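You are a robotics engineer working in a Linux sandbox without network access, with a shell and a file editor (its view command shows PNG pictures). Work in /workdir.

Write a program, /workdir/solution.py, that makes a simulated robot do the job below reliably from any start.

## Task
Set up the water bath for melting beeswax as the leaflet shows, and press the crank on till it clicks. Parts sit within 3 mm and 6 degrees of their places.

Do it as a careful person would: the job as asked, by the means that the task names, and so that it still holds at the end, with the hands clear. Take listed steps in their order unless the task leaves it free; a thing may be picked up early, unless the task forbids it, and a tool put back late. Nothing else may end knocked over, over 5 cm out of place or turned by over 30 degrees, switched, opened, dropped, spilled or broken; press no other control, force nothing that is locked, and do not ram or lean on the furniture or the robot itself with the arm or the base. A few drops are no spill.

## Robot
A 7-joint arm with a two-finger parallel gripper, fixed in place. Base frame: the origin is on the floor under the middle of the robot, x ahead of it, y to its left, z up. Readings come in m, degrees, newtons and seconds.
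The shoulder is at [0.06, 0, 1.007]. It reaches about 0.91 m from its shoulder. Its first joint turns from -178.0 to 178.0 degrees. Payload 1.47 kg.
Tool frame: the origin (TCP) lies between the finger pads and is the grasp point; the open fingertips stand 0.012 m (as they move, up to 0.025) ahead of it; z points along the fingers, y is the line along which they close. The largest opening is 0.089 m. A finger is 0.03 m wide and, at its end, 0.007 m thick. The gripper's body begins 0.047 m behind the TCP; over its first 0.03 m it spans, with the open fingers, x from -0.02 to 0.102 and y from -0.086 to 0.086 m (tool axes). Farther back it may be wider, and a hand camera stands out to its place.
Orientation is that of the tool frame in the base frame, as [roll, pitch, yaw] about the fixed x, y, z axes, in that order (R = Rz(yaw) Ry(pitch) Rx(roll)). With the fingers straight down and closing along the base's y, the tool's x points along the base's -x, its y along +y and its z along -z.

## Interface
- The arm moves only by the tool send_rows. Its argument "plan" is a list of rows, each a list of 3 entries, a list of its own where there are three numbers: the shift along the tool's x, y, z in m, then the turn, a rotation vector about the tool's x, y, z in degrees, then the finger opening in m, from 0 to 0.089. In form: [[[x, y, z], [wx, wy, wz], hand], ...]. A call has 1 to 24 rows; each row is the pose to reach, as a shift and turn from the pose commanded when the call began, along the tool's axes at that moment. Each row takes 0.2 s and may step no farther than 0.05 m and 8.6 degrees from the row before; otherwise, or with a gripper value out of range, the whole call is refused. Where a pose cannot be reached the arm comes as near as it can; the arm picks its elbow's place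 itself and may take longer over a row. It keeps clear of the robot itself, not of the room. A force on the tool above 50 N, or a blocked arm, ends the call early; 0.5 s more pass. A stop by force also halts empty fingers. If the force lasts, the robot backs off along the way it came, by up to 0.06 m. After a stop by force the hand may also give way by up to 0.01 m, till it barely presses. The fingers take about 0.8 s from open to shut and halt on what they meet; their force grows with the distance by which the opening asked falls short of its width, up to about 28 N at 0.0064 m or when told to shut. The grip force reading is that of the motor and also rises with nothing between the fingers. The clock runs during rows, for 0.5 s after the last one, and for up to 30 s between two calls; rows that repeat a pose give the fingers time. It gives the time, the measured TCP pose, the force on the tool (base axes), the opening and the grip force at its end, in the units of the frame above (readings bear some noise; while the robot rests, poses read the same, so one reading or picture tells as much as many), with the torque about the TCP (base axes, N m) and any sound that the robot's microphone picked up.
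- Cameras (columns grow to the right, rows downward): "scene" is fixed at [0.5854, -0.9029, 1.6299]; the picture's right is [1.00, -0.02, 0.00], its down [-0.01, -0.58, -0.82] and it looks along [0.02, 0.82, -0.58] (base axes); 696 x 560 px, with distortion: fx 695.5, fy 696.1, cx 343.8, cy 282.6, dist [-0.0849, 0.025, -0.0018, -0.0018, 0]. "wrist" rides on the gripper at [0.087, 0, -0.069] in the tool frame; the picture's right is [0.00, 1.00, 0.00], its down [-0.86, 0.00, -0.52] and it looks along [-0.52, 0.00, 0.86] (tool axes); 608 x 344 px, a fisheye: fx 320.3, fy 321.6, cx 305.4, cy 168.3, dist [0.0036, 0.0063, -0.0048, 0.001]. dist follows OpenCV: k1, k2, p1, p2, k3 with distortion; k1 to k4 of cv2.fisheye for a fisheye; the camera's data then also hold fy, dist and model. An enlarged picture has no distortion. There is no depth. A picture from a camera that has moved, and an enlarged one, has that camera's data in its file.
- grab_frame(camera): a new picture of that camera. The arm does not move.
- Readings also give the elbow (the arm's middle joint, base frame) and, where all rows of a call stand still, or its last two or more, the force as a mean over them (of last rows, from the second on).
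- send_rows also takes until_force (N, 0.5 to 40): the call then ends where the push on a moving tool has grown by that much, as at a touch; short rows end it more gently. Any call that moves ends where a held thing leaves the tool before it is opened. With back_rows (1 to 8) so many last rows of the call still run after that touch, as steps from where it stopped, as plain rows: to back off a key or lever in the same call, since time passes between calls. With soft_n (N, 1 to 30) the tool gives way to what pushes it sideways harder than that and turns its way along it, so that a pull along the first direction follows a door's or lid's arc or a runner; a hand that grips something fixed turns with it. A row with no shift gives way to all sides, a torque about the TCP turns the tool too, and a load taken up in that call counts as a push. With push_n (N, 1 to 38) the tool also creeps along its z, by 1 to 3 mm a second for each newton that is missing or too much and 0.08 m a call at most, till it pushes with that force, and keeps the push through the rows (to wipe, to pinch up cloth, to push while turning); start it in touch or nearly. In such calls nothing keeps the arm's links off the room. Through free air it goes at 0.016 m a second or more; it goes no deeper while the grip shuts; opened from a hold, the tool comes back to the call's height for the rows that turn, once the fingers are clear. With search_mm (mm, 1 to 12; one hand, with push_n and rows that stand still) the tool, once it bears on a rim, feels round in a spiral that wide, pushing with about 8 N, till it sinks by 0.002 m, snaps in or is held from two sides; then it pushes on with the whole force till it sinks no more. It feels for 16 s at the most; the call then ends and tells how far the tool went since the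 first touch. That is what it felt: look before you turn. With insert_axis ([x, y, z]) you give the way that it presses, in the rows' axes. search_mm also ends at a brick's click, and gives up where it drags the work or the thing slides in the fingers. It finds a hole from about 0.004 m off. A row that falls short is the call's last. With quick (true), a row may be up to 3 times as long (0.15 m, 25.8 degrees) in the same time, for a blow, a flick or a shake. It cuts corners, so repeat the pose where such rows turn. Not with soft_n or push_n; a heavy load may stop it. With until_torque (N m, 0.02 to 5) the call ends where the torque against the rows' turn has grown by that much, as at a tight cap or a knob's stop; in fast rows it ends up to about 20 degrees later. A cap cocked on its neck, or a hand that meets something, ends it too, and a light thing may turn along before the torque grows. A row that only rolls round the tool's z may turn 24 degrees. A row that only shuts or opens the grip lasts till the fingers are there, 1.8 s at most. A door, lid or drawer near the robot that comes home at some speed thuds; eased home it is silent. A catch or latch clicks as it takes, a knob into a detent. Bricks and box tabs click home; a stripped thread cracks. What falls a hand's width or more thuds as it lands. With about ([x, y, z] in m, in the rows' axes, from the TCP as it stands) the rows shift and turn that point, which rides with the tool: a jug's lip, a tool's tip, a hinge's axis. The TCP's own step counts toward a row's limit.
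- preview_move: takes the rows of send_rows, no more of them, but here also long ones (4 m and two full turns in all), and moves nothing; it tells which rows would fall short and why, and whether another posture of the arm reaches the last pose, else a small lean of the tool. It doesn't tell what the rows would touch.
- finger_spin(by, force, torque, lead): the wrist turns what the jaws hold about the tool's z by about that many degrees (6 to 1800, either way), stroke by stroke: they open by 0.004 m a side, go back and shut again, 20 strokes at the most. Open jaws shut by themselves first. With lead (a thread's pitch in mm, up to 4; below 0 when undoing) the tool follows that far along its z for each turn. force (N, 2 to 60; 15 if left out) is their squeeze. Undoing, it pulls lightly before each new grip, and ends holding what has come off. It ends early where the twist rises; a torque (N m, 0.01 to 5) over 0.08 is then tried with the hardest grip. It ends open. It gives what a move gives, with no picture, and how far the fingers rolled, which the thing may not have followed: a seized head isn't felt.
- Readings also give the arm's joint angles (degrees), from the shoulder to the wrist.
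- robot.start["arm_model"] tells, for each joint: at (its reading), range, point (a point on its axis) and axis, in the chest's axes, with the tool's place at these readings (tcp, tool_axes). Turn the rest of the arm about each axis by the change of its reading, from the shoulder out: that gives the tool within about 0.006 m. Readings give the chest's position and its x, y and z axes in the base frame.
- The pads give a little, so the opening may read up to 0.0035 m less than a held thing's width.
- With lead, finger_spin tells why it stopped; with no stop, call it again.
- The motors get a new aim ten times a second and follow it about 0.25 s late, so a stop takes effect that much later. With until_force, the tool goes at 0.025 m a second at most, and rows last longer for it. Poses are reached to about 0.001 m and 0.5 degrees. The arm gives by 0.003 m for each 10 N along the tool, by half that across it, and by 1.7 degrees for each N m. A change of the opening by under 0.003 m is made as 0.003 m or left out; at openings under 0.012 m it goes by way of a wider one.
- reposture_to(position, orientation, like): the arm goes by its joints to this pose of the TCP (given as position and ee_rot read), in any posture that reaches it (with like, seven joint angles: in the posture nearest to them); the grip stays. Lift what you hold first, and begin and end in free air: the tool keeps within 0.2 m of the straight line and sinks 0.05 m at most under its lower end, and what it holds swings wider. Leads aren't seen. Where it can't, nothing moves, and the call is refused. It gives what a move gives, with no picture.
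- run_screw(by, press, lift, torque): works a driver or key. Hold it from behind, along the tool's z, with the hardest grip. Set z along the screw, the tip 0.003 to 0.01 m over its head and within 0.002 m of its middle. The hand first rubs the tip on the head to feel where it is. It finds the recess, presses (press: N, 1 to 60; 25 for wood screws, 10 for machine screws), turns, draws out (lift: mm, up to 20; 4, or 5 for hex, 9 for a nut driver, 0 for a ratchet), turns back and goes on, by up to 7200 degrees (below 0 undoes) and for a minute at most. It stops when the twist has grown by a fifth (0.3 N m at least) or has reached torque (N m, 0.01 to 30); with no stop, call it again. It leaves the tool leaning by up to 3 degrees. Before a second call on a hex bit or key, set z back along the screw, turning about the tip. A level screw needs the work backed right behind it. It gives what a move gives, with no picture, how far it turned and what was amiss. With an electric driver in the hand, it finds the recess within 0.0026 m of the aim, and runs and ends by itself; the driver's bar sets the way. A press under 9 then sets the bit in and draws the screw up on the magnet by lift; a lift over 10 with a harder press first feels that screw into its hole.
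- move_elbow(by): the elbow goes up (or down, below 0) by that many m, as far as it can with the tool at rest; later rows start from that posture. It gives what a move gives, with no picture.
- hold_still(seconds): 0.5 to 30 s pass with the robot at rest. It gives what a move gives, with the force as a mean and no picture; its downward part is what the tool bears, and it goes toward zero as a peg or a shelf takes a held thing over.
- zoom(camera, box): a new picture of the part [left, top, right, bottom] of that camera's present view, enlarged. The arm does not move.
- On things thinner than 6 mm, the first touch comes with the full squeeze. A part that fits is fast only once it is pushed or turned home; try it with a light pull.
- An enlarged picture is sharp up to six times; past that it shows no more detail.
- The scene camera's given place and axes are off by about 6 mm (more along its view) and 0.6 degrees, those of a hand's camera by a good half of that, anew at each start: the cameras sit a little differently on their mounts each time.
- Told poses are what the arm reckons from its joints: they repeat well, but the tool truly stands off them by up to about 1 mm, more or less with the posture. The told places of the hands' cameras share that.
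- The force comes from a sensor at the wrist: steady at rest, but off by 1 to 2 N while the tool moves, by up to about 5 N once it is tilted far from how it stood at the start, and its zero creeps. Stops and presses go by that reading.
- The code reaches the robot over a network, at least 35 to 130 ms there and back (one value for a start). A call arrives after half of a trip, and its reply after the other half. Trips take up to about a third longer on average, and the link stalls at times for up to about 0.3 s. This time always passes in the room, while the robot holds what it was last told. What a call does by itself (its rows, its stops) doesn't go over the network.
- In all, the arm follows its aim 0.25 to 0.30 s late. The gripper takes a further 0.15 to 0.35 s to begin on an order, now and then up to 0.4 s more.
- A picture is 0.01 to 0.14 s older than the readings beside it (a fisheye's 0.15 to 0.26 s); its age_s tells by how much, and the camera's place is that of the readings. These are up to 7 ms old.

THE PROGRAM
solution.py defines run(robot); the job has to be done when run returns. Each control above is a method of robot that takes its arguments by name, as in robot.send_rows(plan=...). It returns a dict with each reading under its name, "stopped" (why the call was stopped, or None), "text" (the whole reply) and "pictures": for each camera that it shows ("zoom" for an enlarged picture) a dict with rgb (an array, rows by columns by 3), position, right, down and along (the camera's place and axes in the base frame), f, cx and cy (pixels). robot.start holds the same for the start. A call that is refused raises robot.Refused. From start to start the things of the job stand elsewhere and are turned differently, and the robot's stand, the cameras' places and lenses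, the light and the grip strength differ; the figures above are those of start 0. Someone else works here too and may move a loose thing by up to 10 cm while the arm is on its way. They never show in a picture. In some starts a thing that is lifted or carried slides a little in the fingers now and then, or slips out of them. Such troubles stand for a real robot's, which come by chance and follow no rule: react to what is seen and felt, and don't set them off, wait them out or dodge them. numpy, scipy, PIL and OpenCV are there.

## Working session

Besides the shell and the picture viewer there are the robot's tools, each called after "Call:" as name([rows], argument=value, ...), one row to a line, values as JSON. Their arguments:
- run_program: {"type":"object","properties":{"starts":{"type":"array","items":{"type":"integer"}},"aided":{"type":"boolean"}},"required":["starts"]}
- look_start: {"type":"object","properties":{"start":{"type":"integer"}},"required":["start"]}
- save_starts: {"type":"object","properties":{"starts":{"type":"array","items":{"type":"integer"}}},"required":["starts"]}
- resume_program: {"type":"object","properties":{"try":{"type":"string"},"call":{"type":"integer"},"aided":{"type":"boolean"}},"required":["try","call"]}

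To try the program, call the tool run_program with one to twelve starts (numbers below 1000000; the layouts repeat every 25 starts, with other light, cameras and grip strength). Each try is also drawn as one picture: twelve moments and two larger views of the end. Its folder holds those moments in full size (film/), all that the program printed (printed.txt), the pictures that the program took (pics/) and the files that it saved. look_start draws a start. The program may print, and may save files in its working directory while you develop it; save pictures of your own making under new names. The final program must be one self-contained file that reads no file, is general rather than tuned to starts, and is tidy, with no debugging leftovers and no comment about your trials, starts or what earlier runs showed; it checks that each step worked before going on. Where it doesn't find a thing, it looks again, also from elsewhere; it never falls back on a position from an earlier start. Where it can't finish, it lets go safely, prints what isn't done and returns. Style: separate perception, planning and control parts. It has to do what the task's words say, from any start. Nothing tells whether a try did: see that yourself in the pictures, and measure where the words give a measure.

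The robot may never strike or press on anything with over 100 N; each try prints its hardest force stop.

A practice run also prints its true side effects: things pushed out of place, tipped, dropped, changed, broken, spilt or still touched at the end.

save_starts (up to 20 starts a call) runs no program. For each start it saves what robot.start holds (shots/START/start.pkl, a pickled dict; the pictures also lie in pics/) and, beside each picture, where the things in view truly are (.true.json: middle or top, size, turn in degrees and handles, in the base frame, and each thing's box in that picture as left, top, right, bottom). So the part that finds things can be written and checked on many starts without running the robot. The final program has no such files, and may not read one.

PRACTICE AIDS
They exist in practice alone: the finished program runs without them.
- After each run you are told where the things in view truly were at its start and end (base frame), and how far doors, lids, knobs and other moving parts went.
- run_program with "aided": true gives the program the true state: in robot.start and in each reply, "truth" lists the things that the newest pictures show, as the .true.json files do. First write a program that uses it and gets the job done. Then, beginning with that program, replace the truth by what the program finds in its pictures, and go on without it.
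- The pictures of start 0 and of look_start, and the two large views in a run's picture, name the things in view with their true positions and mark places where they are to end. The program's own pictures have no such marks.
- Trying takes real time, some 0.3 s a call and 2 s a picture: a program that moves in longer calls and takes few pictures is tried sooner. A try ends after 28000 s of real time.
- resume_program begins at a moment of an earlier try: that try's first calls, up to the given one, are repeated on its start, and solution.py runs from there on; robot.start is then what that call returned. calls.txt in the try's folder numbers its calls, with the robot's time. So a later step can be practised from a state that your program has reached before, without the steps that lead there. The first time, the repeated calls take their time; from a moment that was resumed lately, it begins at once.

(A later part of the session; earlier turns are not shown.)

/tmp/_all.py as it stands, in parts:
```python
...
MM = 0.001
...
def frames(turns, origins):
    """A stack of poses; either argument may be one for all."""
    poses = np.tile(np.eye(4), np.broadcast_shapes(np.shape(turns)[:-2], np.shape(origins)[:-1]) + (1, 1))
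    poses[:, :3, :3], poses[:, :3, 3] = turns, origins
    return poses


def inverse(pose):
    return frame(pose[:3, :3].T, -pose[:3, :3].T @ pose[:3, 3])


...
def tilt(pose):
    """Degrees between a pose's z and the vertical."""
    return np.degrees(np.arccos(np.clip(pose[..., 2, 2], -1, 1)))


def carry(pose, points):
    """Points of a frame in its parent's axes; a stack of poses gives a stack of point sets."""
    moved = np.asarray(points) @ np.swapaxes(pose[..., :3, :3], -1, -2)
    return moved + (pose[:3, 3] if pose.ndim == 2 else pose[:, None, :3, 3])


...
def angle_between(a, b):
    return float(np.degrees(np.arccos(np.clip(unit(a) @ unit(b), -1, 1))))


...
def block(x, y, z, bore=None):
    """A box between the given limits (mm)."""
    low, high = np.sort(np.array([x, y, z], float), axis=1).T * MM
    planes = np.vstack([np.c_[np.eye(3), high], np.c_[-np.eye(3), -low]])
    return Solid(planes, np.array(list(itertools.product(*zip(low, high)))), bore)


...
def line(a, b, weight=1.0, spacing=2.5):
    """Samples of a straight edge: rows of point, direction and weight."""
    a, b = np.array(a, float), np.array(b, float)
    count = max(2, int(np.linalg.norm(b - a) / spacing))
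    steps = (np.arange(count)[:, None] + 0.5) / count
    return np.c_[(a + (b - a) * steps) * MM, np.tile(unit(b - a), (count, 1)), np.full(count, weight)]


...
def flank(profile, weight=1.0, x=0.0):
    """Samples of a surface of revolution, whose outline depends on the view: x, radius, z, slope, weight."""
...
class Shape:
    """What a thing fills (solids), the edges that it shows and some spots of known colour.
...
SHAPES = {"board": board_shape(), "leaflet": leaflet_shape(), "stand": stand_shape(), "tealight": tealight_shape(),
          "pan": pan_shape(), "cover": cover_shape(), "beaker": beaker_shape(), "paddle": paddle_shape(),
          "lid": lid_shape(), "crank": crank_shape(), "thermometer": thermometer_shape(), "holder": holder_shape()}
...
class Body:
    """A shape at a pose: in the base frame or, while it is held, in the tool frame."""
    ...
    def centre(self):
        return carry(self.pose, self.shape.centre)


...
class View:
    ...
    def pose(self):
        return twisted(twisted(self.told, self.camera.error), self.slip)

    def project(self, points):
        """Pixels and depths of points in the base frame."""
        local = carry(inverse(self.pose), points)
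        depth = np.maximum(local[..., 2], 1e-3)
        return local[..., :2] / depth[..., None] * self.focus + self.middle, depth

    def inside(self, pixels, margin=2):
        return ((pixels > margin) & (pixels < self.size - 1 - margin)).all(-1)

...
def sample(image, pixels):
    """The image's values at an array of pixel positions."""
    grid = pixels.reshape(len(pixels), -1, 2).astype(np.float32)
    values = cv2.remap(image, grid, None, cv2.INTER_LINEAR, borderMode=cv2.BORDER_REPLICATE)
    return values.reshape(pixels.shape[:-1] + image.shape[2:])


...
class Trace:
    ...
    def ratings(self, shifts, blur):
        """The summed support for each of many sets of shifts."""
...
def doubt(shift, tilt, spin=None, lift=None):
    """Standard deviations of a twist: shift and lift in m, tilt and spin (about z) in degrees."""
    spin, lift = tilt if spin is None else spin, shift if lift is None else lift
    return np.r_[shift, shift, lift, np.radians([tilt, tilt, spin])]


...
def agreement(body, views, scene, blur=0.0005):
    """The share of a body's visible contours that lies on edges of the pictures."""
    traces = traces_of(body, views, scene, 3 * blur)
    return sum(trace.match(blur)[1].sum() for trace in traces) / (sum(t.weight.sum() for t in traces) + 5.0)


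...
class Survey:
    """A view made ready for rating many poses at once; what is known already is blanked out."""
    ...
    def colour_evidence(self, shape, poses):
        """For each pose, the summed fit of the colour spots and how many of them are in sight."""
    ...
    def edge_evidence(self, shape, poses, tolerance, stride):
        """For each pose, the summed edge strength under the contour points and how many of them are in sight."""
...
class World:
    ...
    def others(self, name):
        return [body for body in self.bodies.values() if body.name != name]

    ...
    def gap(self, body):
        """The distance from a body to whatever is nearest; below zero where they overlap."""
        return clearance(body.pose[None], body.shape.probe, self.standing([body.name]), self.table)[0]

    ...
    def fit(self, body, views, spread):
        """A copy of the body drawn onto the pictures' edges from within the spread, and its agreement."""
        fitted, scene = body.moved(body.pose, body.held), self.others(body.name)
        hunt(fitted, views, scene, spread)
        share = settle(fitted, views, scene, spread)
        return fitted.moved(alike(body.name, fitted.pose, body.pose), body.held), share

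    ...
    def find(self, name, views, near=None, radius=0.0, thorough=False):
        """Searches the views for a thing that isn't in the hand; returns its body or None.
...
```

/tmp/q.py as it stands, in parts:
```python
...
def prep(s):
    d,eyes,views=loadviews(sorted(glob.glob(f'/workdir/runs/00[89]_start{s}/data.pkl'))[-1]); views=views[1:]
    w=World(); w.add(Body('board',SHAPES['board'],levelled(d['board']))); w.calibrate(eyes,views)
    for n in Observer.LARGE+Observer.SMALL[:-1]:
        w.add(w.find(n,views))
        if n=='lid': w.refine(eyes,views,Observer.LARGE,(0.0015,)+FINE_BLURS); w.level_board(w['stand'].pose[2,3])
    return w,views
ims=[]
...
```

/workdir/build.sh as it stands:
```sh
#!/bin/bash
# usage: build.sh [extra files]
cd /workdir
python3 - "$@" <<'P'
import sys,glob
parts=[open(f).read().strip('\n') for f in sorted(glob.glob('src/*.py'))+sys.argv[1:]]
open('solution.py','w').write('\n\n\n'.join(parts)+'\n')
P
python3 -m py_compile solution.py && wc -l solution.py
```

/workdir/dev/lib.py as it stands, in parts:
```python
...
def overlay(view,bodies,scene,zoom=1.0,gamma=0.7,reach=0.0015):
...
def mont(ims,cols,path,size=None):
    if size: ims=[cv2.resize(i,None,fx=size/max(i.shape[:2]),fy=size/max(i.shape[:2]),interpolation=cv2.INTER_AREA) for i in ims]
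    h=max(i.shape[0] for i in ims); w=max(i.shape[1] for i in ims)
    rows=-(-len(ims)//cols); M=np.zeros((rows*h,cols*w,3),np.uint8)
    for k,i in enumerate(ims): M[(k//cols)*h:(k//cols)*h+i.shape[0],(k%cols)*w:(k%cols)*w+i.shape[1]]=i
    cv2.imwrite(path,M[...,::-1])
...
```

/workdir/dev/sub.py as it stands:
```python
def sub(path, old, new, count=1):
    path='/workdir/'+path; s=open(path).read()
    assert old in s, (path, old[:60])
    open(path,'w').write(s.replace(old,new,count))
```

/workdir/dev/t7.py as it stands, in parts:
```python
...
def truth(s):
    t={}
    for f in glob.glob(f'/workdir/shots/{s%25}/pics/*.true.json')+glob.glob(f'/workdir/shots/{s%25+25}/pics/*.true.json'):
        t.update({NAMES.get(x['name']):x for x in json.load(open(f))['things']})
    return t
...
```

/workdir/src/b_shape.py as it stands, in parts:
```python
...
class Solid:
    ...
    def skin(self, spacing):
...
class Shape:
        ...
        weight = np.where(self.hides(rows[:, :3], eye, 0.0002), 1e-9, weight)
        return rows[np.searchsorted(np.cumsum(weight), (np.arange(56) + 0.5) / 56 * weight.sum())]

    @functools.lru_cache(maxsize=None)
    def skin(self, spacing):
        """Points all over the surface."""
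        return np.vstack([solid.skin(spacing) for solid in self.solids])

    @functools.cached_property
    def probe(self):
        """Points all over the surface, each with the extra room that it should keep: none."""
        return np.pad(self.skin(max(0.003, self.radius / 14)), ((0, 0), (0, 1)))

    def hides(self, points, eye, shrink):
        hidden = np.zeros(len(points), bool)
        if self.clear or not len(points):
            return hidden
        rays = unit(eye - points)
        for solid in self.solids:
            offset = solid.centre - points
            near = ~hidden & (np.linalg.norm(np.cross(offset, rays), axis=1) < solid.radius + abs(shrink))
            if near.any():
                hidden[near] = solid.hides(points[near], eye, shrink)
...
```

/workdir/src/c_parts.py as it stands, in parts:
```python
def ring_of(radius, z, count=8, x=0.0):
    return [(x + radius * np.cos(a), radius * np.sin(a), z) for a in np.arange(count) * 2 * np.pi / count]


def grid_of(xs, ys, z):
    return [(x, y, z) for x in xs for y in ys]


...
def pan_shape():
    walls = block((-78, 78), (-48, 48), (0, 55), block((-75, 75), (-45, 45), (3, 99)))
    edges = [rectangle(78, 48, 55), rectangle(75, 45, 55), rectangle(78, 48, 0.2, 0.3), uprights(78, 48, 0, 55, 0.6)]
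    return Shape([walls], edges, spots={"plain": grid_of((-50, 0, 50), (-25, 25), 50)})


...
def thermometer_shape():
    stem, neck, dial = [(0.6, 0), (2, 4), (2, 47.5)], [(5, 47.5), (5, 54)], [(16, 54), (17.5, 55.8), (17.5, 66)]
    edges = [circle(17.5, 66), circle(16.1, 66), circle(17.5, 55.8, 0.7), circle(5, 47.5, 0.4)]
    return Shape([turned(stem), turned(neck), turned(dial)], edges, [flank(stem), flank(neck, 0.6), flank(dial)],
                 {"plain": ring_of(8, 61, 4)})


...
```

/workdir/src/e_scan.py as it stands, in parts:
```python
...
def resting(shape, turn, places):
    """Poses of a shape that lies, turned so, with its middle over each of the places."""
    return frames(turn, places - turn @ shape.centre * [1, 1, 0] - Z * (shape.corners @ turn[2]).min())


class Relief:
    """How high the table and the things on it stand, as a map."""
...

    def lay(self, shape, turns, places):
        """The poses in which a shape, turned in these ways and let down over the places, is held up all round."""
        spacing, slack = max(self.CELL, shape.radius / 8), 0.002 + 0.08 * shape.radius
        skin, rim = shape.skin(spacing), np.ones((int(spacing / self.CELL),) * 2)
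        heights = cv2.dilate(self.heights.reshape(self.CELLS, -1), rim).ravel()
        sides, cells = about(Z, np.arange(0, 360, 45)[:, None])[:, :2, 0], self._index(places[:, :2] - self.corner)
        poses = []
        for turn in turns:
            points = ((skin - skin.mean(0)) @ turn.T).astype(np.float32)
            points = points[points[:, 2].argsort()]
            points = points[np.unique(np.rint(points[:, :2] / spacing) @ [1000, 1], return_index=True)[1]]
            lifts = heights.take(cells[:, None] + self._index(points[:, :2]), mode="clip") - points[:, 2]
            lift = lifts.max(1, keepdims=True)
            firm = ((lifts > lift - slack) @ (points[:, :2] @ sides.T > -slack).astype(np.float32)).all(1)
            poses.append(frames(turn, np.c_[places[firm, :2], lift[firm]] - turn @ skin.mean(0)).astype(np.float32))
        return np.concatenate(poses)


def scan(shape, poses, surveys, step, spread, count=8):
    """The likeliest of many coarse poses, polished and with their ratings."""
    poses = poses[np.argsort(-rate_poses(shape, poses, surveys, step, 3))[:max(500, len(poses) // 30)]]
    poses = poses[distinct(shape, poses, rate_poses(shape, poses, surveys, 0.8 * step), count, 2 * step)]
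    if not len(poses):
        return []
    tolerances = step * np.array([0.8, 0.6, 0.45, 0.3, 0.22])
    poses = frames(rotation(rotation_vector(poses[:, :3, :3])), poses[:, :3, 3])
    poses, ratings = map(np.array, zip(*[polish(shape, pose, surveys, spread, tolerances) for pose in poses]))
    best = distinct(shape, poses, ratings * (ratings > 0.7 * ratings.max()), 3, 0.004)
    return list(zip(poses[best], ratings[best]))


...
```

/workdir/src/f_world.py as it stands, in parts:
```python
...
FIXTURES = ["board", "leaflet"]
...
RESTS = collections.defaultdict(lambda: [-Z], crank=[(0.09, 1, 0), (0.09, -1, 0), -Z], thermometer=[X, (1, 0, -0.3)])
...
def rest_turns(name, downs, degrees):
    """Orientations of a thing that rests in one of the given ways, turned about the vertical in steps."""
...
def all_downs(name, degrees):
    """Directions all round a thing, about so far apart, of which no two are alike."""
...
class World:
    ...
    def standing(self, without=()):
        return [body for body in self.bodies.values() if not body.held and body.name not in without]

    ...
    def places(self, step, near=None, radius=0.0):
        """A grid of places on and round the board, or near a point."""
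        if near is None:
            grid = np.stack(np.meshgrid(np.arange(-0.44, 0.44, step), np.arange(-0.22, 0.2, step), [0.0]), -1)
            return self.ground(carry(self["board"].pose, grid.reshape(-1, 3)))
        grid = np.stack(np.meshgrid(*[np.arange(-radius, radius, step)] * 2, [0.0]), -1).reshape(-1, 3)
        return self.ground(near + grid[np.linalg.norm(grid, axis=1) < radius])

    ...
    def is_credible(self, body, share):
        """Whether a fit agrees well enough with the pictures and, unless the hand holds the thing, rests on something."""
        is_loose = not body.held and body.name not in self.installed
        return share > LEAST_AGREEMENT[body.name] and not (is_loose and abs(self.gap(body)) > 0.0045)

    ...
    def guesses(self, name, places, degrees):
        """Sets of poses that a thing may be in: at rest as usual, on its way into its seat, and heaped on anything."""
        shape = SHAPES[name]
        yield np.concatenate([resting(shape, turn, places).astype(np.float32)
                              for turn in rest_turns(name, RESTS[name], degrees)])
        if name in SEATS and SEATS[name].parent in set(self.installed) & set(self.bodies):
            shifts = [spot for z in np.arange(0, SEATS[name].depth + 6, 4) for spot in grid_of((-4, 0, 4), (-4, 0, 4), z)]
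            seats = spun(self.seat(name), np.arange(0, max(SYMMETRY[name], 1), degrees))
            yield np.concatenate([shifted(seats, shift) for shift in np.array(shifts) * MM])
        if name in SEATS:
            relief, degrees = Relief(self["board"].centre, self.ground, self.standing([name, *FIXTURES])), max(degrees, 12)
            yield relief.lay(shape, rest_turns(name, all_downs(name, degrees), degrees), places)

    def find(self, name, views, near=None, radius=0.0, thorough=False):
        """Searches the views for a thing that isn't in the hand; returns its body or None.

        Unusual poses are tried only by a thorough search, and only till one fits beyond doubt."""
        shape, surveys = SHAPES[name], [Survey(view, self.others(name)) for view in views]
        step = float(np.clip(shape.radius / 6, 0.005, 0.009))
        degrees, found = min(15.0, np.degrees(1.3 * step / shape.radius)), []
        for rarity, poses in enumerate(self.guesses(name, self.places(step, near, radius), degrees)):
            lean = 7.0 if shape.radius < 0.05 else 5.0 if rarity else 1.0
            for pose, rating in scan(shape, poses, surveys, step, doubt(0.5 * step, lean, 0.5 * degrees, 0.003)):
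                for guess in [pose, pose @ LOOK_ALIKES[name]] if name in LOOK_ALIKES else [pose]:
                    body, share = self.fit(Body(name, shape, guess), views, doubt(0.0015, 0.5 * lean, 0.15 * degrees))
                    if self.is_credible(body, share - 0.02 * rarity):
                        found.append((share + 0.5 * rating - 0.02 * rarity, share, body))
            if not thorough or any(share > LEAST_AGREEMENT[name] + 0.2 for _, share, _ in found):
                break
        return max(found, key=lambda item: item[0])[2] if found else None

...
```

View /workdir/pics/a.png

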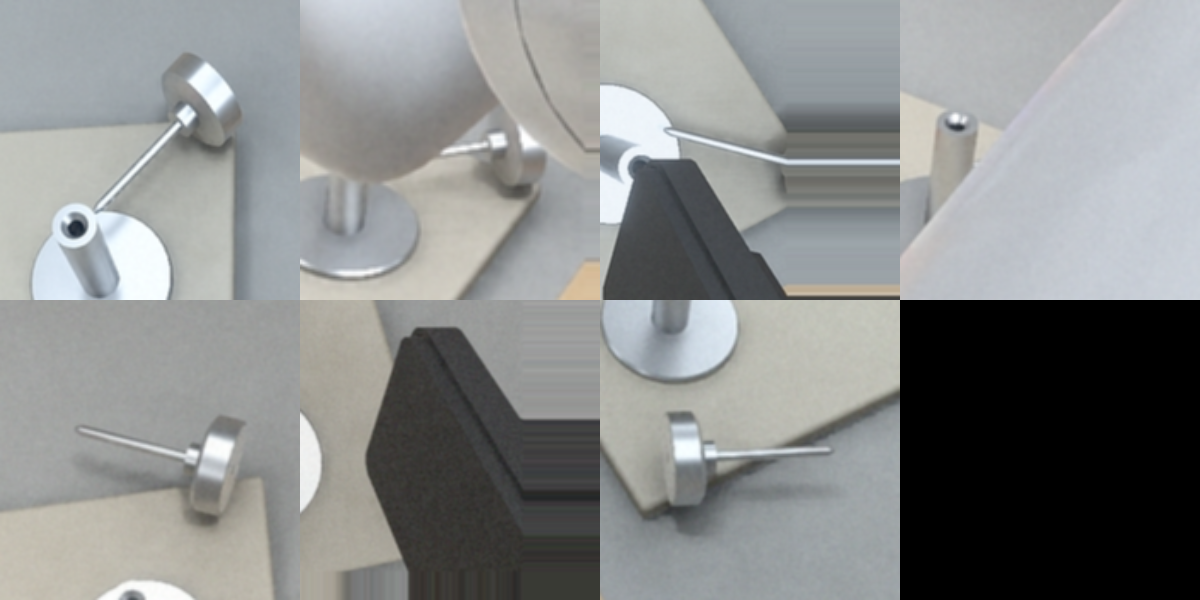

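```bash
cd /workdir && python3 - <<'P'
exec(open('dev/sub.py').read())
e='src/e_scan.py'; w='src/f_world.py'
sub('src/b_shape.py','''    @functools.cached_property
    def probe(self):''','''    @functools.cached_property
    def mass_centre(self):
        volumes = [ConvexHull(solid.corners).volume for solid in self.solids]
        return np.average([solid.centre for solid in self.solids], axis=0, weights=volumes)

    @functools.cached_property
    def probe(self):''')
sub(e,'''    def lay(self, shape, turns, places):
        """The poses in which a shape, turned in these ways and let down over the places, is held up all round."""
        spacing, slack = max(self.CELL, shape.radius / 8), 0.002 + 0.08 * shape.radius
''','''    def lay(self, shape, turns, places, slack=np.inf):
        """The poses of a shape that is turned in these ways and let down over the places, where it is held up all round.

        slack (m) is by how much a support may be too low or too far in."""
        spacing = max(self.CELL, shape.radius / 8)
''')
sub(e,"((skin - skin.mean(0)) @ turn.T)","((skin - shape.mass_centre) @ turn.T)")
sub(e,'''            poses.append(frames(turn, np.c_[places[firm, :2], lift[firm]] - turn @ skin.mean(0)).astype(np.float32))
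        return np.concatenate(poses)''','''            poses.append(frames(turn, np.c_[places[firm, :2], lift[firm]] - turn @ shape.mass_centre).astype("f4"))
        return np.concatenate(poses)''')
sub(e,"def scan(shape, poses, surveys, step, spread, count=8):","def scan(shape, poses, surveys, step, spread, count=14):")
sub(e,"ratings * (ratings > 0.7 * ratings.max()), 3, 0.004)","ratings * (ratings > 0.65 * ratings.max()), 5, 0.006)")
sub(w,'''        shape = SHAPES[name]
        yield np.concatenate([resting(shape, turn, places).astype(np.float32)
                              for turn in rest_turns(name, RESTS[name], degrees)])
''','''        shape, middle = SHAPES[name], self["board"].centre
        yield Relief(middle, self.ground, []).lay(shape, rest_turns(name, RESTS[name], degrees), places)
''')
sub(w,'''            relief, degrees = Relief(self["board"].centre, self.ground, self.standing([name, *FIXTURES])), max(degrees, 12)
            yield relief.lay(shape, rest_turns(name, all_downs(name, degrees), degrees), places)
''','''            turns = rest_turns(name, all_downs(name, max(degrees, 12)), max(degrees, 12))
            relief = Relief(middle, self.ground, self.standing([name, *FIXTURES]))
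            yield relief.lay(shape, turns, places, 0.002 + 0.08 * shape.radius)
''')
sub(w,'''                    if self.is_credible(body, share - 0.02 * rarity):
                        found.append((share + 0.5 * rating - 0.02 * rarity, share, body))
''','''                    share -= 0.06 * (min(angle_between(down, -body.pose[2, :3]) for down in RESTS[name]) > 20)
                    if self.is_credible(body, share):
                        found.append((share + 0.3 * rating, share, body))
''')
sub(w,'''        for rarity, poses in enumerate(self.guesses(name, self.places(step, near, radius), degrees)):
            lean = 7.0 if shape.radius < 0.05 else 5.0 if rarity else 1.0
''','''        for index, poses in enumerate(self.guesses(name, self.places(step, near, radius), degrees)):
            lean = 7.0 if shape.radius < 0.05 else 5.0 if index else 1.0
''')
P
(python3 dev/t7.py 0 1 2 3 4 5 6 > /tmp/a.txt 2>&1 &  python3 dev/t7.py 7 8 9 10 11 12 > /tmp/b.txt 2>&1; wait); cat /tmp/a.txt /tmp/b.txt | sed 's/sta:.*pan:/pan:/'
```

```text
0 2+51s pan:0.9/0/0.61 pad:0.3/0/0.82 cra:0.6/0/0.70 bea:1.0/0/0.46 the:0.2/0/0.67
1 2+48s pan:1.6/1/0.61 pad:1.4/0/0.74 cra:0.8/1/0.76 bea:1.5/0/0.45 the:1.8/0/0.71
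2 1+77s therm:THOROUGH 31s therm:MISSING pan:1.1/0/0.70 pad:0.9/0/0.86 cra:1.1/0/0.79 bea:0.3/1/0.46
3 1+45s pan:1.0/0/0.71 pad:0.8/0/0.84 cra:1.1/1/0.68 bea:1.0/1/0.46 the:1.0/0/0.69
4 2+47s pan:0.9/1/0.74 pad:0.7/0/0.87 cra:1.6/1/0.78 hol:1.4/0/0.78 bea:0.5/0/0.49 the:1.2/0/0.57
5 2+40s pan:1.3/1/0.67 pad:1.2/1/0.70 cra:0.9/0/0.61 hol:0.5/0/0.64 bea:2.6/2/0.39 the:4.9/2/0.56
6 1+29s pan:1.9/1/0.67 pad:1.5/0/0.78 cra:2.0/1/0.71 bea:2.1/0/0.43 the:1.8/0/0.62
7 2+50s pan:0.8/0/0.65 pad:0.9/0/0.79 cra:1.3/0/0.79 hol:1.1/0/0.79 bea:1.1/1/0.42 the:1.6/0/0.73
8 2+51s pan:1.1/0/0.69 pad:0.4/0/0.80 cra:0.6/0/0.78 hol:0.8/0/0.78 bea:0.8/0/0.43 the:0.9/0/0.70
9 1+46s pan:1.8/1/0.60 pad:1.0/0/0.87 cra:1.2/0/0.80 hol:1.3/0/0.75 bea:1.2/0/0.49 the:1.5/0/0.72
10 1+44s pan:1.7/0/0.61 pad:0.6/0/0.73 cra:1.4/0/0.71 bea:0.5/0/0.38 the:1.9/0/0.71
11 1+41s pan:0.4/1/0.59 pad:0.7/0/0.85 cra:1.1/0/0.71 hol:0.9/0/0.73 bea:0.5/1/0.44 the:1.5/0/0.61
12 2+42s pan:1.5/1/0.73 pad:0.8/0/0.86 cra:0.9/0/0.77 bea:1.4/0/0.44 the:1.6/0/0.65
```

```bash
cd /workdir && cat > /tmp/q2.py <<'P'
exec(open('/tmp/q.py').read().split("ims=[]")[0])
w,views=prep(2); tr=truth(2)['thermometer']; c=np.array(tr['centre']); print(tr, carry(inverse(w['board'].pose),c))
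shape=SHAPES['thermometer']; surveys=[Survey(v,w.others('thermometer')) for v in views]
step=shape.radius/6
for near in (None,c):
    poses=next(w.guesses('thermometer',w.places(step,near,0.05),12.3))
    for pose,rating in scan(shape,poses,surveys,step,doubt(0.0034,7,6,0.003)):
        b,share=w.fit(Body('thermometer',shape,pose),views,doubt(0.0015,3.5,1.8))
        print(((b.centre-c)*1000).round(0),round(tilt(b.pose)),round(rating,2),round(share,2),round(w.gap(b),4),[float(round(agreement(b,[v],w.others('thermometer')),2)) for v in views])
b=w.find('thermometer',views,c,0.05)
for sv in surveys: print(sv.view.camera.name, sv.colour_evidence(shape,b.pose[None].astype('f4')), sv.edge_evidence(shape,b.pose[None].astype('f4'),step,1))
P
python3 /tmp/q2.py
```

```text
{'name': 'dial thermometer', 'centre': [0.484, -0.716, 0.768], 'size': [0.035, 0.035, 0.066], 'yaw': -44.0, 'tilt': 90, 'foot_top_z': [0.743, 0.793], 'box': [518, 441, 549, 493]} [ 0.3065 -0.1275  0.0271]
[202. 534. -11.] 86 0.52 0.52 -0.005 [0.0, 0.0, 0.49, 0.46, 0.0, 0.58, 0.0, 0.0, 0.52, 0.0, 0.5, 0.48]
[213. 547. -11.] 86 0.49 0.5 -0.005 [0.0, 0.0, 0.46, 0.46, 0.0, 0.6, 0.0, 0.0, 0.42, 0.0, 0.5, 0.46]
[335. 144. -19.] 73 0.49 0.28 -0.0143 [0.0, 0.0, 0.0, 0.26, 0.22, 0.3, 0.0, 0.0, 0.0, 0.29, 0.0, 0.0]
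[202. 533.  -9.] 85 0.49 0.49 -0.005 [0.0, 0.0, 0.41, 0.41, 0.0, 0.58, 0.0, 0.0, 0.65, 0.0, 0.46, 0.42]
[191. 522. -12.] 91 0.46 0.52 -0.005 [0.0, 0.0, 0.48, 0.48, 0.0, 0.67, 0.0, 0.0, 0.45, 0.0, 0.43, 0.48]
[ 0. -0. -0.] 90 0.37 0.41 -0.0011 [0.67, 0.43, 0.0, 0.0, 0.54, 0.0, 0.0, 0.0, 0.0, 0.05, 0.0, 0.0]Traceback (most recent call last):
  File "/tmp/q2.py", line 11, in <module>
    for sv in surveys: print(sv.view.camera.name, sv.colour_evidence(shape,b.pose[None].astype('f4')), sv.edge_evidence(shape,b.pose[None].astype('f4'),step,1))
                                                                           ^^^^^^
AttributeError: 'NoneType' object has no attribute 'pose'
```

```bash
cd /workdir && cat > /tmp/q2.py <<'P'
exec(open('/tmp/q.py').read().split("ims=[]")[0])
w,views=prep(2); tr=truth(2)['thermometer']; c=np.array(tr['centre'])
shape=SHAPES['thermometer']; surveys=[Survey(v,w.others('thermometer')) for v in views]
step=shape.radius/6; ims=[]
for near in (None,c):
    poses=next(w.guesses('thermometer',w.places(step,near,0.05),12.3))
    pose,rating=scan(shape,poses,surveys,step,doubt(0.0034,7,6,0.003))[0]
    b,share=w.fit(Body('thermometer',shape,pose),views,doubt(0.0015,3.5,1.8))
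    k=0
    for v in views:
        if agreement(b,[v],w.others('thermometer'))>0 and k<4:
            p,dep=v.project(b.centre[None]); k+=1
            r=int(0.06*v.focus/dep[0]); im=cv2.getRectSubPix(overlay(v,[b],w.standing()),(2*r,2*r),tuple(map(float,p[0]))); ims.append(cv2.resize(im,(300,300)))
mont(ims,4,'/workdir/pics/a.png')
P
python3 /tmp/q2.py
```

```text
(no output)
```

View /workdir/pics/a.png

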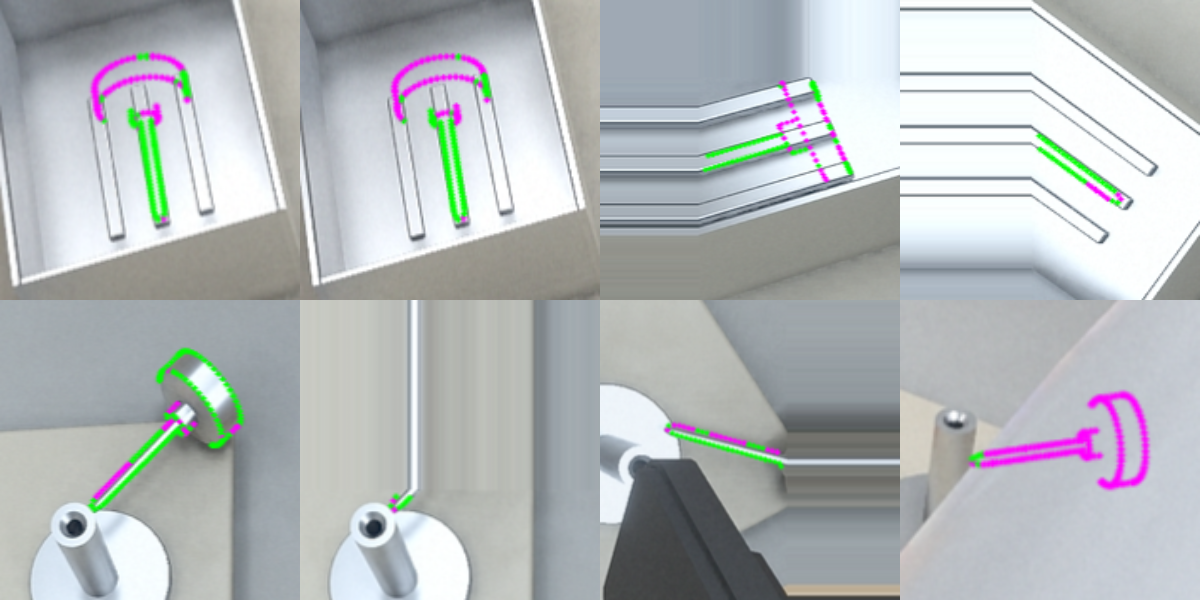

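```bash
cd /workdir && cat > /tmp/q2.py <<'P'
exec(open('/tmp/q.py').read().split("ims=[]")[0])
w,views=prep(2); pan=w['pan']; ims=[]
xs,ys=np.meshgrid(np.arange(-50,50,0.25),np.arange(-50,50,0.25))
for v in views:
    pts=carry(pan.pose,np.c_[xs.ravel(),ys.ravel(),np.full(xs.size,7.2)]*MM); p,_=v.project(pts)
    if v.inside(p).mean()>0.9 and len(ims)<3:
        im=sample(v.rgb,p.reshape(400,400,2)).copy()
        for k in range(0,400,40): cv2.line(im,(k,0),(k,8),(255,0,0)); cv2.line(im,(0,k),(8,k),(255,0,0))
        ims.append(im)
mont(ims,3,'/workdir/pics/a.png')
P
python3 /tmp/q2.py
```

```text
(no output)
```

View /workdir/pics/a.png

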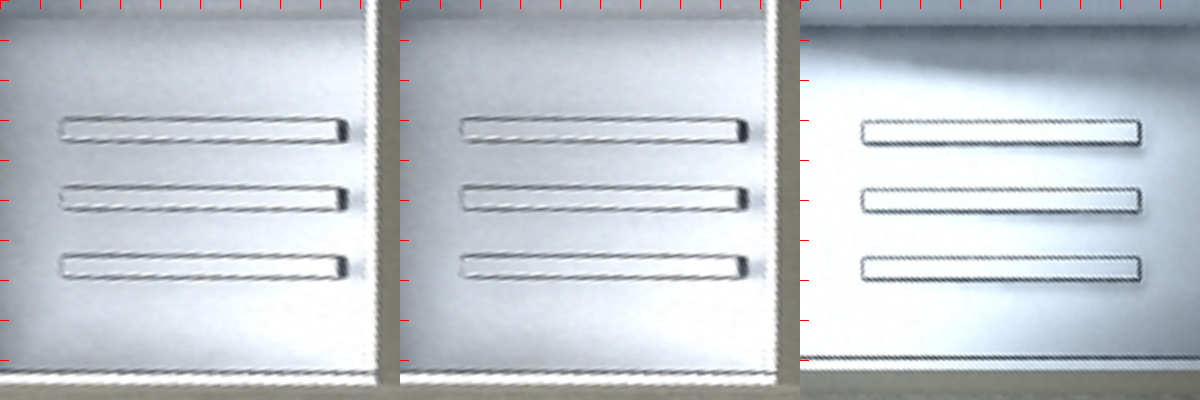

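```bash
cd /workdir && python3 - <<'P'
exec(open('dev/sub.py').read())
c='src/c_parts.py'
sub(c,'''    return Shape([walls], edges, spots={"plain": grid_of((-50, 0, 50), (-25, 25), 50)})''','''    edges += [line((-35, y, 7), (35, y, 7), 0.3, 4.0) for y in (-20, -14, -3, 3, 14, 20)]
    trivet = block((-35, 35), (-20, 20), (0, 7))
    return Shape([walls, trivet], edges, spots={"plain": grid_of((-50, 0, 50), (-25, 25), 50)})''')
sub(c,"[flank(stem), flank(neck, 0.6), flank(dial)],\n                 {\"plain\": ring_of(8, 61, 4)})","[flank(stem, 0.6), flank(neck, 0.6), flank(dial)],\n                 {\"plain\": ring_of(8, 61, 4)})")
P
(python3 dev/t7.py 2 5 > /tmp/a.txt 2>&1 &  python3 dev/t7.py 10 1 > /tmp/b.txt 2>&1; wait); cat /tmp/a.txt /tmp/b.txt | sed 's/sta:.*pan:/pan:/'; ./build.sh dev/logger.py
```

```text
2 2+78s therm:THOROUGH 31s therm:MISSING pan:0.9/0/0.69 pad:0.9/0/0.86 cra:1.1/0/0.79 bea:0.3/1/0.46
5 1+108s pan:THOROUGH 66s pan:1.4/1/0.69 pad:1.2/1/0.70 cra:0.9/0/0.61 hol:0.5/0/0.64 bea:0.9/1/0.39 the:4.6/2/0.55
10 2+48s pan:1.4/0/0.60 pad:0.6/0/0.73 cra:1.4/0/0.71 bea:0.5/0/0.38 the:1.9/0/0.70
1 2+46s pan:1.6/1/0.62 pad:1.4/0/0.74 cra:0.8/1/0.76 bea:1.5/0/0.45 the:1.7/0/0.72
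2492 solution.py
```

Call:
run_program(starts=[0,1,2,3,5,6], aided=true)

```text
start 0: the program crashed; ended at 427 s after 316 calls; force stops 0; side effects: none; picture: runs/012_start0/film.png
truly, at the start (base frame, m): warmer stand middle [0.688, 0.211, 0.778], turned -91.0 degrees; unlit tea light middle [0.492, 0.153, 0.758], turned -45.0 degrees; oblong water pan middle [0.503, 0.402, 0.778], turned -102.0 degrees; red pan cover middle [0.832, 0.084, 0.766], turned 40.0 degrees; melting beaker middle [0.342, 0.3, 0.793], turned -174.0 degrees; stirring paddle middle [0.432, 0.213, 0.806], turned -45.0 degrees; beaker lid middle [0.535, 0.04, 0.758], turned 40.0 degrees; dial thermometer middle [0.683, -0.05, 0.768], turned 116.0 degrees; stirring crank middle [0.593, 0.003, 0.76], turned 52.0 degrees; beige prep board middle [0.616, 0.177, 0.745], turned -45.0 degrees
truly, at the end (base frame, m): warmer stand middle [0.688, 0.211, 0.778], turned -91.0 degrees; oblong water pan middle [0.688, 0.212, 0.824], turned -90.0 degrees; red pan cover middle [0.688, 0.213, 0.861], turned 90.0 degrees; melting beaker middle [0.689, 0.213, 0.847], turned 179.0 degrees; stirring paddle middle [0.69, 0.212, 0.865], turned 180.0 degrees; beaker lid middle [0.69, 0.212, 0.891], turned 57.0 degrees; dial thermometer middle [0.688, 0.27, 0.856], turned 51.0 degrees; stirring crank middle [0.691, 0.23, 0.924], turned 90.0 degrees; beige prep board middle [0.616, 0.177, 0.745], turned -45.0 degrees; thermometer holder middle [0.726, -0.081, 0.778], turned -45.0 degrees; water bath leaflet middle [0.821, 0.382, 0.873], turned -45.0 degrees
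Not done: the cover isn't seen at its place.
Traceback (most recent call last):
  File "solution.py", line 2492, in run
    pickle.dump(dict(rec=_REC,start=robot.start),open('rec.pkl','wb'))
    ~~~~~~~~~~~^^^^^^^^^^^^^^^^^^^^^^^^^^^^^^^^^^^^^^^^^^^^^^^^^^^^^^^
_pickle.PicklingError: Can't pickle <class '<run_path>.Hold'>: import of module '<run_path>' failed

start 1: the program crashed; ended at 412 s after 369 calls; force stops 0; side effects: none; picture: runs/012_start1/film.png
truly, at the start (base frame, m): warmer stand middle [0.722, 0.213, 0.778], turned -45.0 degrees; unlit tea light middle [0.563, 0.153, 0.758], turned -45.0 degrees; oblong water pan middle [0.566, 0.335, 0.778], turned 59.0 degrees; red pan cover middle [0.872, 0.042, 0.766], turned 23.0 degrees; melting beaker middle [0.386, 0.33, 0.793], turned 159.0 degrees; stirring paddle middle [0.485, 0.221, 0.806], turned -63.0 degrees; beaker lid middle [0.623, 0.093, 0.758], turned -45.0 degrees; dial thermometer middle [0.857, -0.128, 0.756], turned -79.0 degrees; stirring crank middle [0.644, -0.012, 0.754], turned 84.0 degrees
truly, at the end (base frame, m): warmer stand middle [0.722, 0.213, 0.778], turned -45.0 degrees; oblong water pan middle [0.723, 0.212, 0.824], turned -45.0 degrees; red pan cover middle [0.723, 0.211, 0.861], turned 135.0 degrees; melting beaker middle [0.723, 0.21, 0.847], turned 111.0 degrees; stirring paddle middle [0.722, 0.209, 0.866], turned -44.0 degrees; beaker lid middle [0.723, 0.21, 0.891], turned -46.0 degrees; dial thermometer middle [0.857, -0.128, 0.756], turned -79.0 degrees; stirring crank middle [0.735, 0.223, 0.924], turned 46.0 degrees; beige prep board middle [0.687, 0.177, 0.745], turned -45.0 degrees; water bath leaflet middle [0.892, 0.382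, 0.873], turned -45.0 degrees
Stopped, as there is no free way for the hand. Not done: putting in the thermometer; pointing the crank as the leaflet shows.
Traceback (most recent call last):
  File "solution.py", line 2492, in run
    pickle.dump(dict(rec=_REC,start=robot.start),open('rec.pkl','wb'))
    ~~~~~~~~~~~^^^^^^^^^^^^^^^^^^^^^^^^^^^^^^^^^^^^^^^^^^^^^^^^^^^^^^^
_pickle.PicklingError: Can't pickle <class '<run_path>.Hold'>: import of module '<run_path>' failed

start 2: the program crashed; ended at 749 s after 609 calls; force stops 0; side effects: none; picture: runs/012_start2/film.png
truly, at the start (base frame, m): warmer stand middle [0.668, -0.353, 0.778], turned -7.0 degrees; unlit tea light middle [0.506, -0.34, 0.758], turned -90.0 degrees; oblong water pan middle [0.685, -0.182, 0.778], turned -38.0 degrees; red pan cover middle [0.629, -0.605, 0.766], turned -87.0 degrees; melting beaker middle [0.508, -0.124, 0.793], turned -86.0 degrees; stirring paddle middle [0.523, -0.244, 0.806], turned -5.0 degrees; beaker lid middle [0.5, -0.544, 0.758], turned -150.0 degrees; dial thermometer middle [0.484, -0.716, 0.768], turned -44.0 degrees; stirring crank middle [0.435, -0.402, 0.755], turned 80.0 degrees
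truly, at the end (base frame, m): warmer stand middle [0.668, -0.353, 0.778], turned -7.0 degrees; oblong water pan middle [0.669, -0.353, 0.824], turned -7.0 degrees; red pan cover middle [0.66, -0.578, 0.766], turned -90.0 degrees; melting beaker middle [0.508, -0.124, 0.793], turned -86.0 degrees; stirring paddle middle [0.523, -0.244, 0.806], turned -5.0 degrees; beaker lid middle [0.5, -0.544, 0.758], turned -150.0 degrees; dial thermometer middle [0.483, -0.716, 0.768], turned -44.0 degrees; stirring crank middle [0.435, -0.402, 0.755], turned 80.0 degrees; beige prep board middle [0.611, -0.41, 0.745], turned -90.0 degrees; thermometer holder middle [0.506, -0.67, 0.778], turned -90.0 degrees
Stopped, as the stand isn't to be seen. Not done: putting in the cover; putting in the beaker; putting in the paddle; putting in the lid; putting in the crank; pressing the crank till it clicks; swinging the crank aside; putting in the thermometer; pointing the crank as the leaflet shows.
Traceback (most recent call last):
  File "solution.py", line 2492, in run
    pickle.dump(dict(rec=_REC,start=robot.start),open('rec.pkl','wb'))
    ~~~~~~~~~~~^^^^^^^^^^^^^^^^^^^^^^^^^^^^^^^^^^^^^^^^^^^^^^^^^^^^^^^
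_pickle.PicklingError: Can't pickle <class '<run_path>.Hold'>: import of module '<run_path>' failed

start 3: the program crashed; ended at 520 s after 378 calls; force stops 0; side effects: none; picture: runs/012_start3/film.png
truly, at the start (base frame, m): warmer stand middle [0.663, 0.062, 0.778], turned -139.0 degrees; unlit tea light middle [0.482, 0.128, 0.758], turned -27.0 degrees; oblong water pan middle [0.553, 0.266, 0.778], turned 40.0 degrees; red pan cover middle [0.848, -0.011, 0.766], turned -43.0 degrees; melting beaker middle [0.327, 0.282, 0.793], turned -38.0 degrees; stirring paddle middle [0.43, 0.174, 0.806], turned -56.0 degrees; beaker lid middle [0.523, -0.037, 0.756], turned -37.0 degrees; dial thermometer middle [0.681, -0.157, 0.768], turned -124.0 degrees; stirring crank middle [0.588, -0.092, 0.754], turned 94.0 degrees
truly, at the end (base frame, m): warmer stand middle [0.663, 0.062, 0.778], turned -139.0 degrees; oblong water pan middle [0.663, 0.062, 0.824], turned 41.0 degrees; red pan cover middle [0.663, 0.061, 0.861], turned -139.0 degrees; melting beaker middle [0.662, 0.061, 0.847], turned -71.0 degrees; stirring paddle middle [0.661, 0.062, 0.865], turned 44.0 degrees; beaker lid middle [0.662, 0.061, 0.891], turned -86.0 degrees; dial thermometer middle [0.62, 0.023, 0.856], turned 133.0 degrees; stirring crank middle [0.648, 0.05, 0.924], turned -139.0 degrees; beige prep board middle [0.616, 0.107, 0.745], turned -45.0 degrees; thermometer holder middle [0.726, -0.151, 0.778], turned -45.0 degrees
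Traceback (most recent call last):
  File "solution.py", line 2492, in run
    pickle.dump(dict(rec=_REC,start=robot.start),open('rec.pkl','wb'))
    ~~~~~~~~~~~^^^^^^^^^^^^^^^^^^^^^^^^^^^^^^^^^^^^^^^^^^^^^^^^^^^^^^^
_pickle.PicklingError: Can't pickle <class '<run_path>.Hold'>: import of module '<run_path>' failed

start 5: the program crashed; ended at 486 s after 412 calls; force stops 0; side effects: none; picture: runs/012_start5/film.png
truly, at the start (base frame, m): warmer stand middle [0.502, -0.321, 0.778], turned -163.0 degrees; unlit tea light middle [0.356, -0.24, 0.758], turned -90.0 degrees; oblong water pan middle [0.558, -0.137, 0.778], turned 105.0 degrees; red pan cover middle [0.557, -0.5, 0.766], turned -85.0 degrees; melting beaker middle [0.322, -0.014, 0.793], turned -146.0 degrees; stirring paddle middle [0.395, -0.161, 0.806], turned -26.0 degrees; beaker lid middle [0.329, -0.34, 0.758], turned -169.0 degrees; dial thermometer middle [0.478, -0.598, 0.761], turned 144.0 degrees; stirring crank middle [0.337, -0.445, 0.76], turned 102.0 degrees; beige prep board middle [0.461, -0.31, 0.745], turned -90.0 degrees; water bath leaflet middle [0.751, -0.31, 0.873], turned -90.0 degrees
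truly, at the end (base frame, m): warmer stand middle [0.502, -0.321, 0.778], turned -163.0 degrees; oblong water pan middle [0.503, -0.32, 0.824], turned -163.0 degrees; red pan cover middle [0.503, -0.32, 0.861], turned -164.0 degrees; melting beaker middle [0.504, -0.32, 0.847], turned -163.0 degrees; stirring paddle middle [0.505, -0.32, 0.865], turned -74.0 degrees; beaker lid middle [0.504, -0.32, 0.891], turned -179.0 degrees; dial thermometer middle [0.478, -0.598, 0.761], turned 144.0 degrees; stirring crank middle [0.5, -0.302, 0.924], turned 106.0 degrees; beige prep board middle [0.461, -0.31, 0.745], turned -90.0 degrees; thermometer holder middle [0.356, -0.57, 0.778], turned -90.0 degrees
Stopped, as there is no free way for the hand. Not done: putting in the thermometer; pointing the crank as the leaflet shows.
Traceback (most recent call last):
  File "solution.py", line 2492, in run
    pickle.dump(dict(rec=_REC,start=robot.start),open('rec.pkl','wb'))
    ~~~~~~~~~~~^^^^^^^^^^^^^^^^^^^^^^^^^^^^^^^^^^^^^^^^^^^^^^^^^^^^^^^
_pickle.PicklingError: Can't pickle <class '<run_path>.Hold'>: import of module '<run_path>' failed

start 6: the program crashed; ended at 488 s after 342 calls; force stops 0; side effects: none; picture: runs/012_start6/film.png
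truly, at the start (base frame, m): warmer stand middle [0.721, 0.143, 0.778], turned -50.0 degrees; unlit tea light middle [0.536, 0.171, 0.758], turned 81.0 degrees; oblong water pan middle [0.584, 0.351, 0.778], turned 44.0 degrees; red pan cover middle [0.911, 0.036, 0.766], turned 145.0 degrees; melting beaker middle [0.491, 0.406, 0.793], turned 22.0 degrees; stirring paddle middle [0.704, 0.321, 0.806], turned 137.0 degrees; beaker lid middle [0.607, 0.046, 0.758], turned 18.0 degrees; dial thermometer middle [0.833, -0.102, 0.768], turned 10.0 degrees; stirring crank middle [0.698, 0.013, 0.765], turned -46.0 degrees
truly, at the end (base frame, m): warmer stand middle [0.721, 0.143, 0.778], turned -50.0 degrees; oblong water pan middle [0.721, 0.142, 0.824], turned -50.0 degrees; red pan cover middle [0.721, 0.142, 0.861], turned 130.0 degrees; melting beaker middle [0.72, 0.141, 0.847], turned -22.0 degrees; stirring paddle middle [0.72, 0.142, 0.865], turned 40.0 degrees; beaker lid middle [0.72, 0.142, 0.891], turned 19.0 degrees; dial thermometer middle [0.685, 0.186, 0.856], turned -8.0 degrees; stirring crank middle [0.709, 0.156, 0.924], turned 130.0 degrees; beige prep board middle [0.689, 0.175, 0.745], turned -46.0 degrees; thermometer holder middle [0.792, -0.086, 0.778], turned -46.0 degrees
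Traceback (most recent call last):
  File "solution.py", line 2492, in run
    pickle.dump(dict(rec=_REC,start=robot.start),open('rec.pkl','wb'))
    ~~~~~~~~~~~^^^^^^^^^^^^^^^^^^^^^^^^^^^^^^^^^^^^^^^^^^^^^^^^^^^^^^^
_pickle.PicklingError: Can't pickle <class '<run_path>.Hold'>: import of module '<run_path>' failed
```

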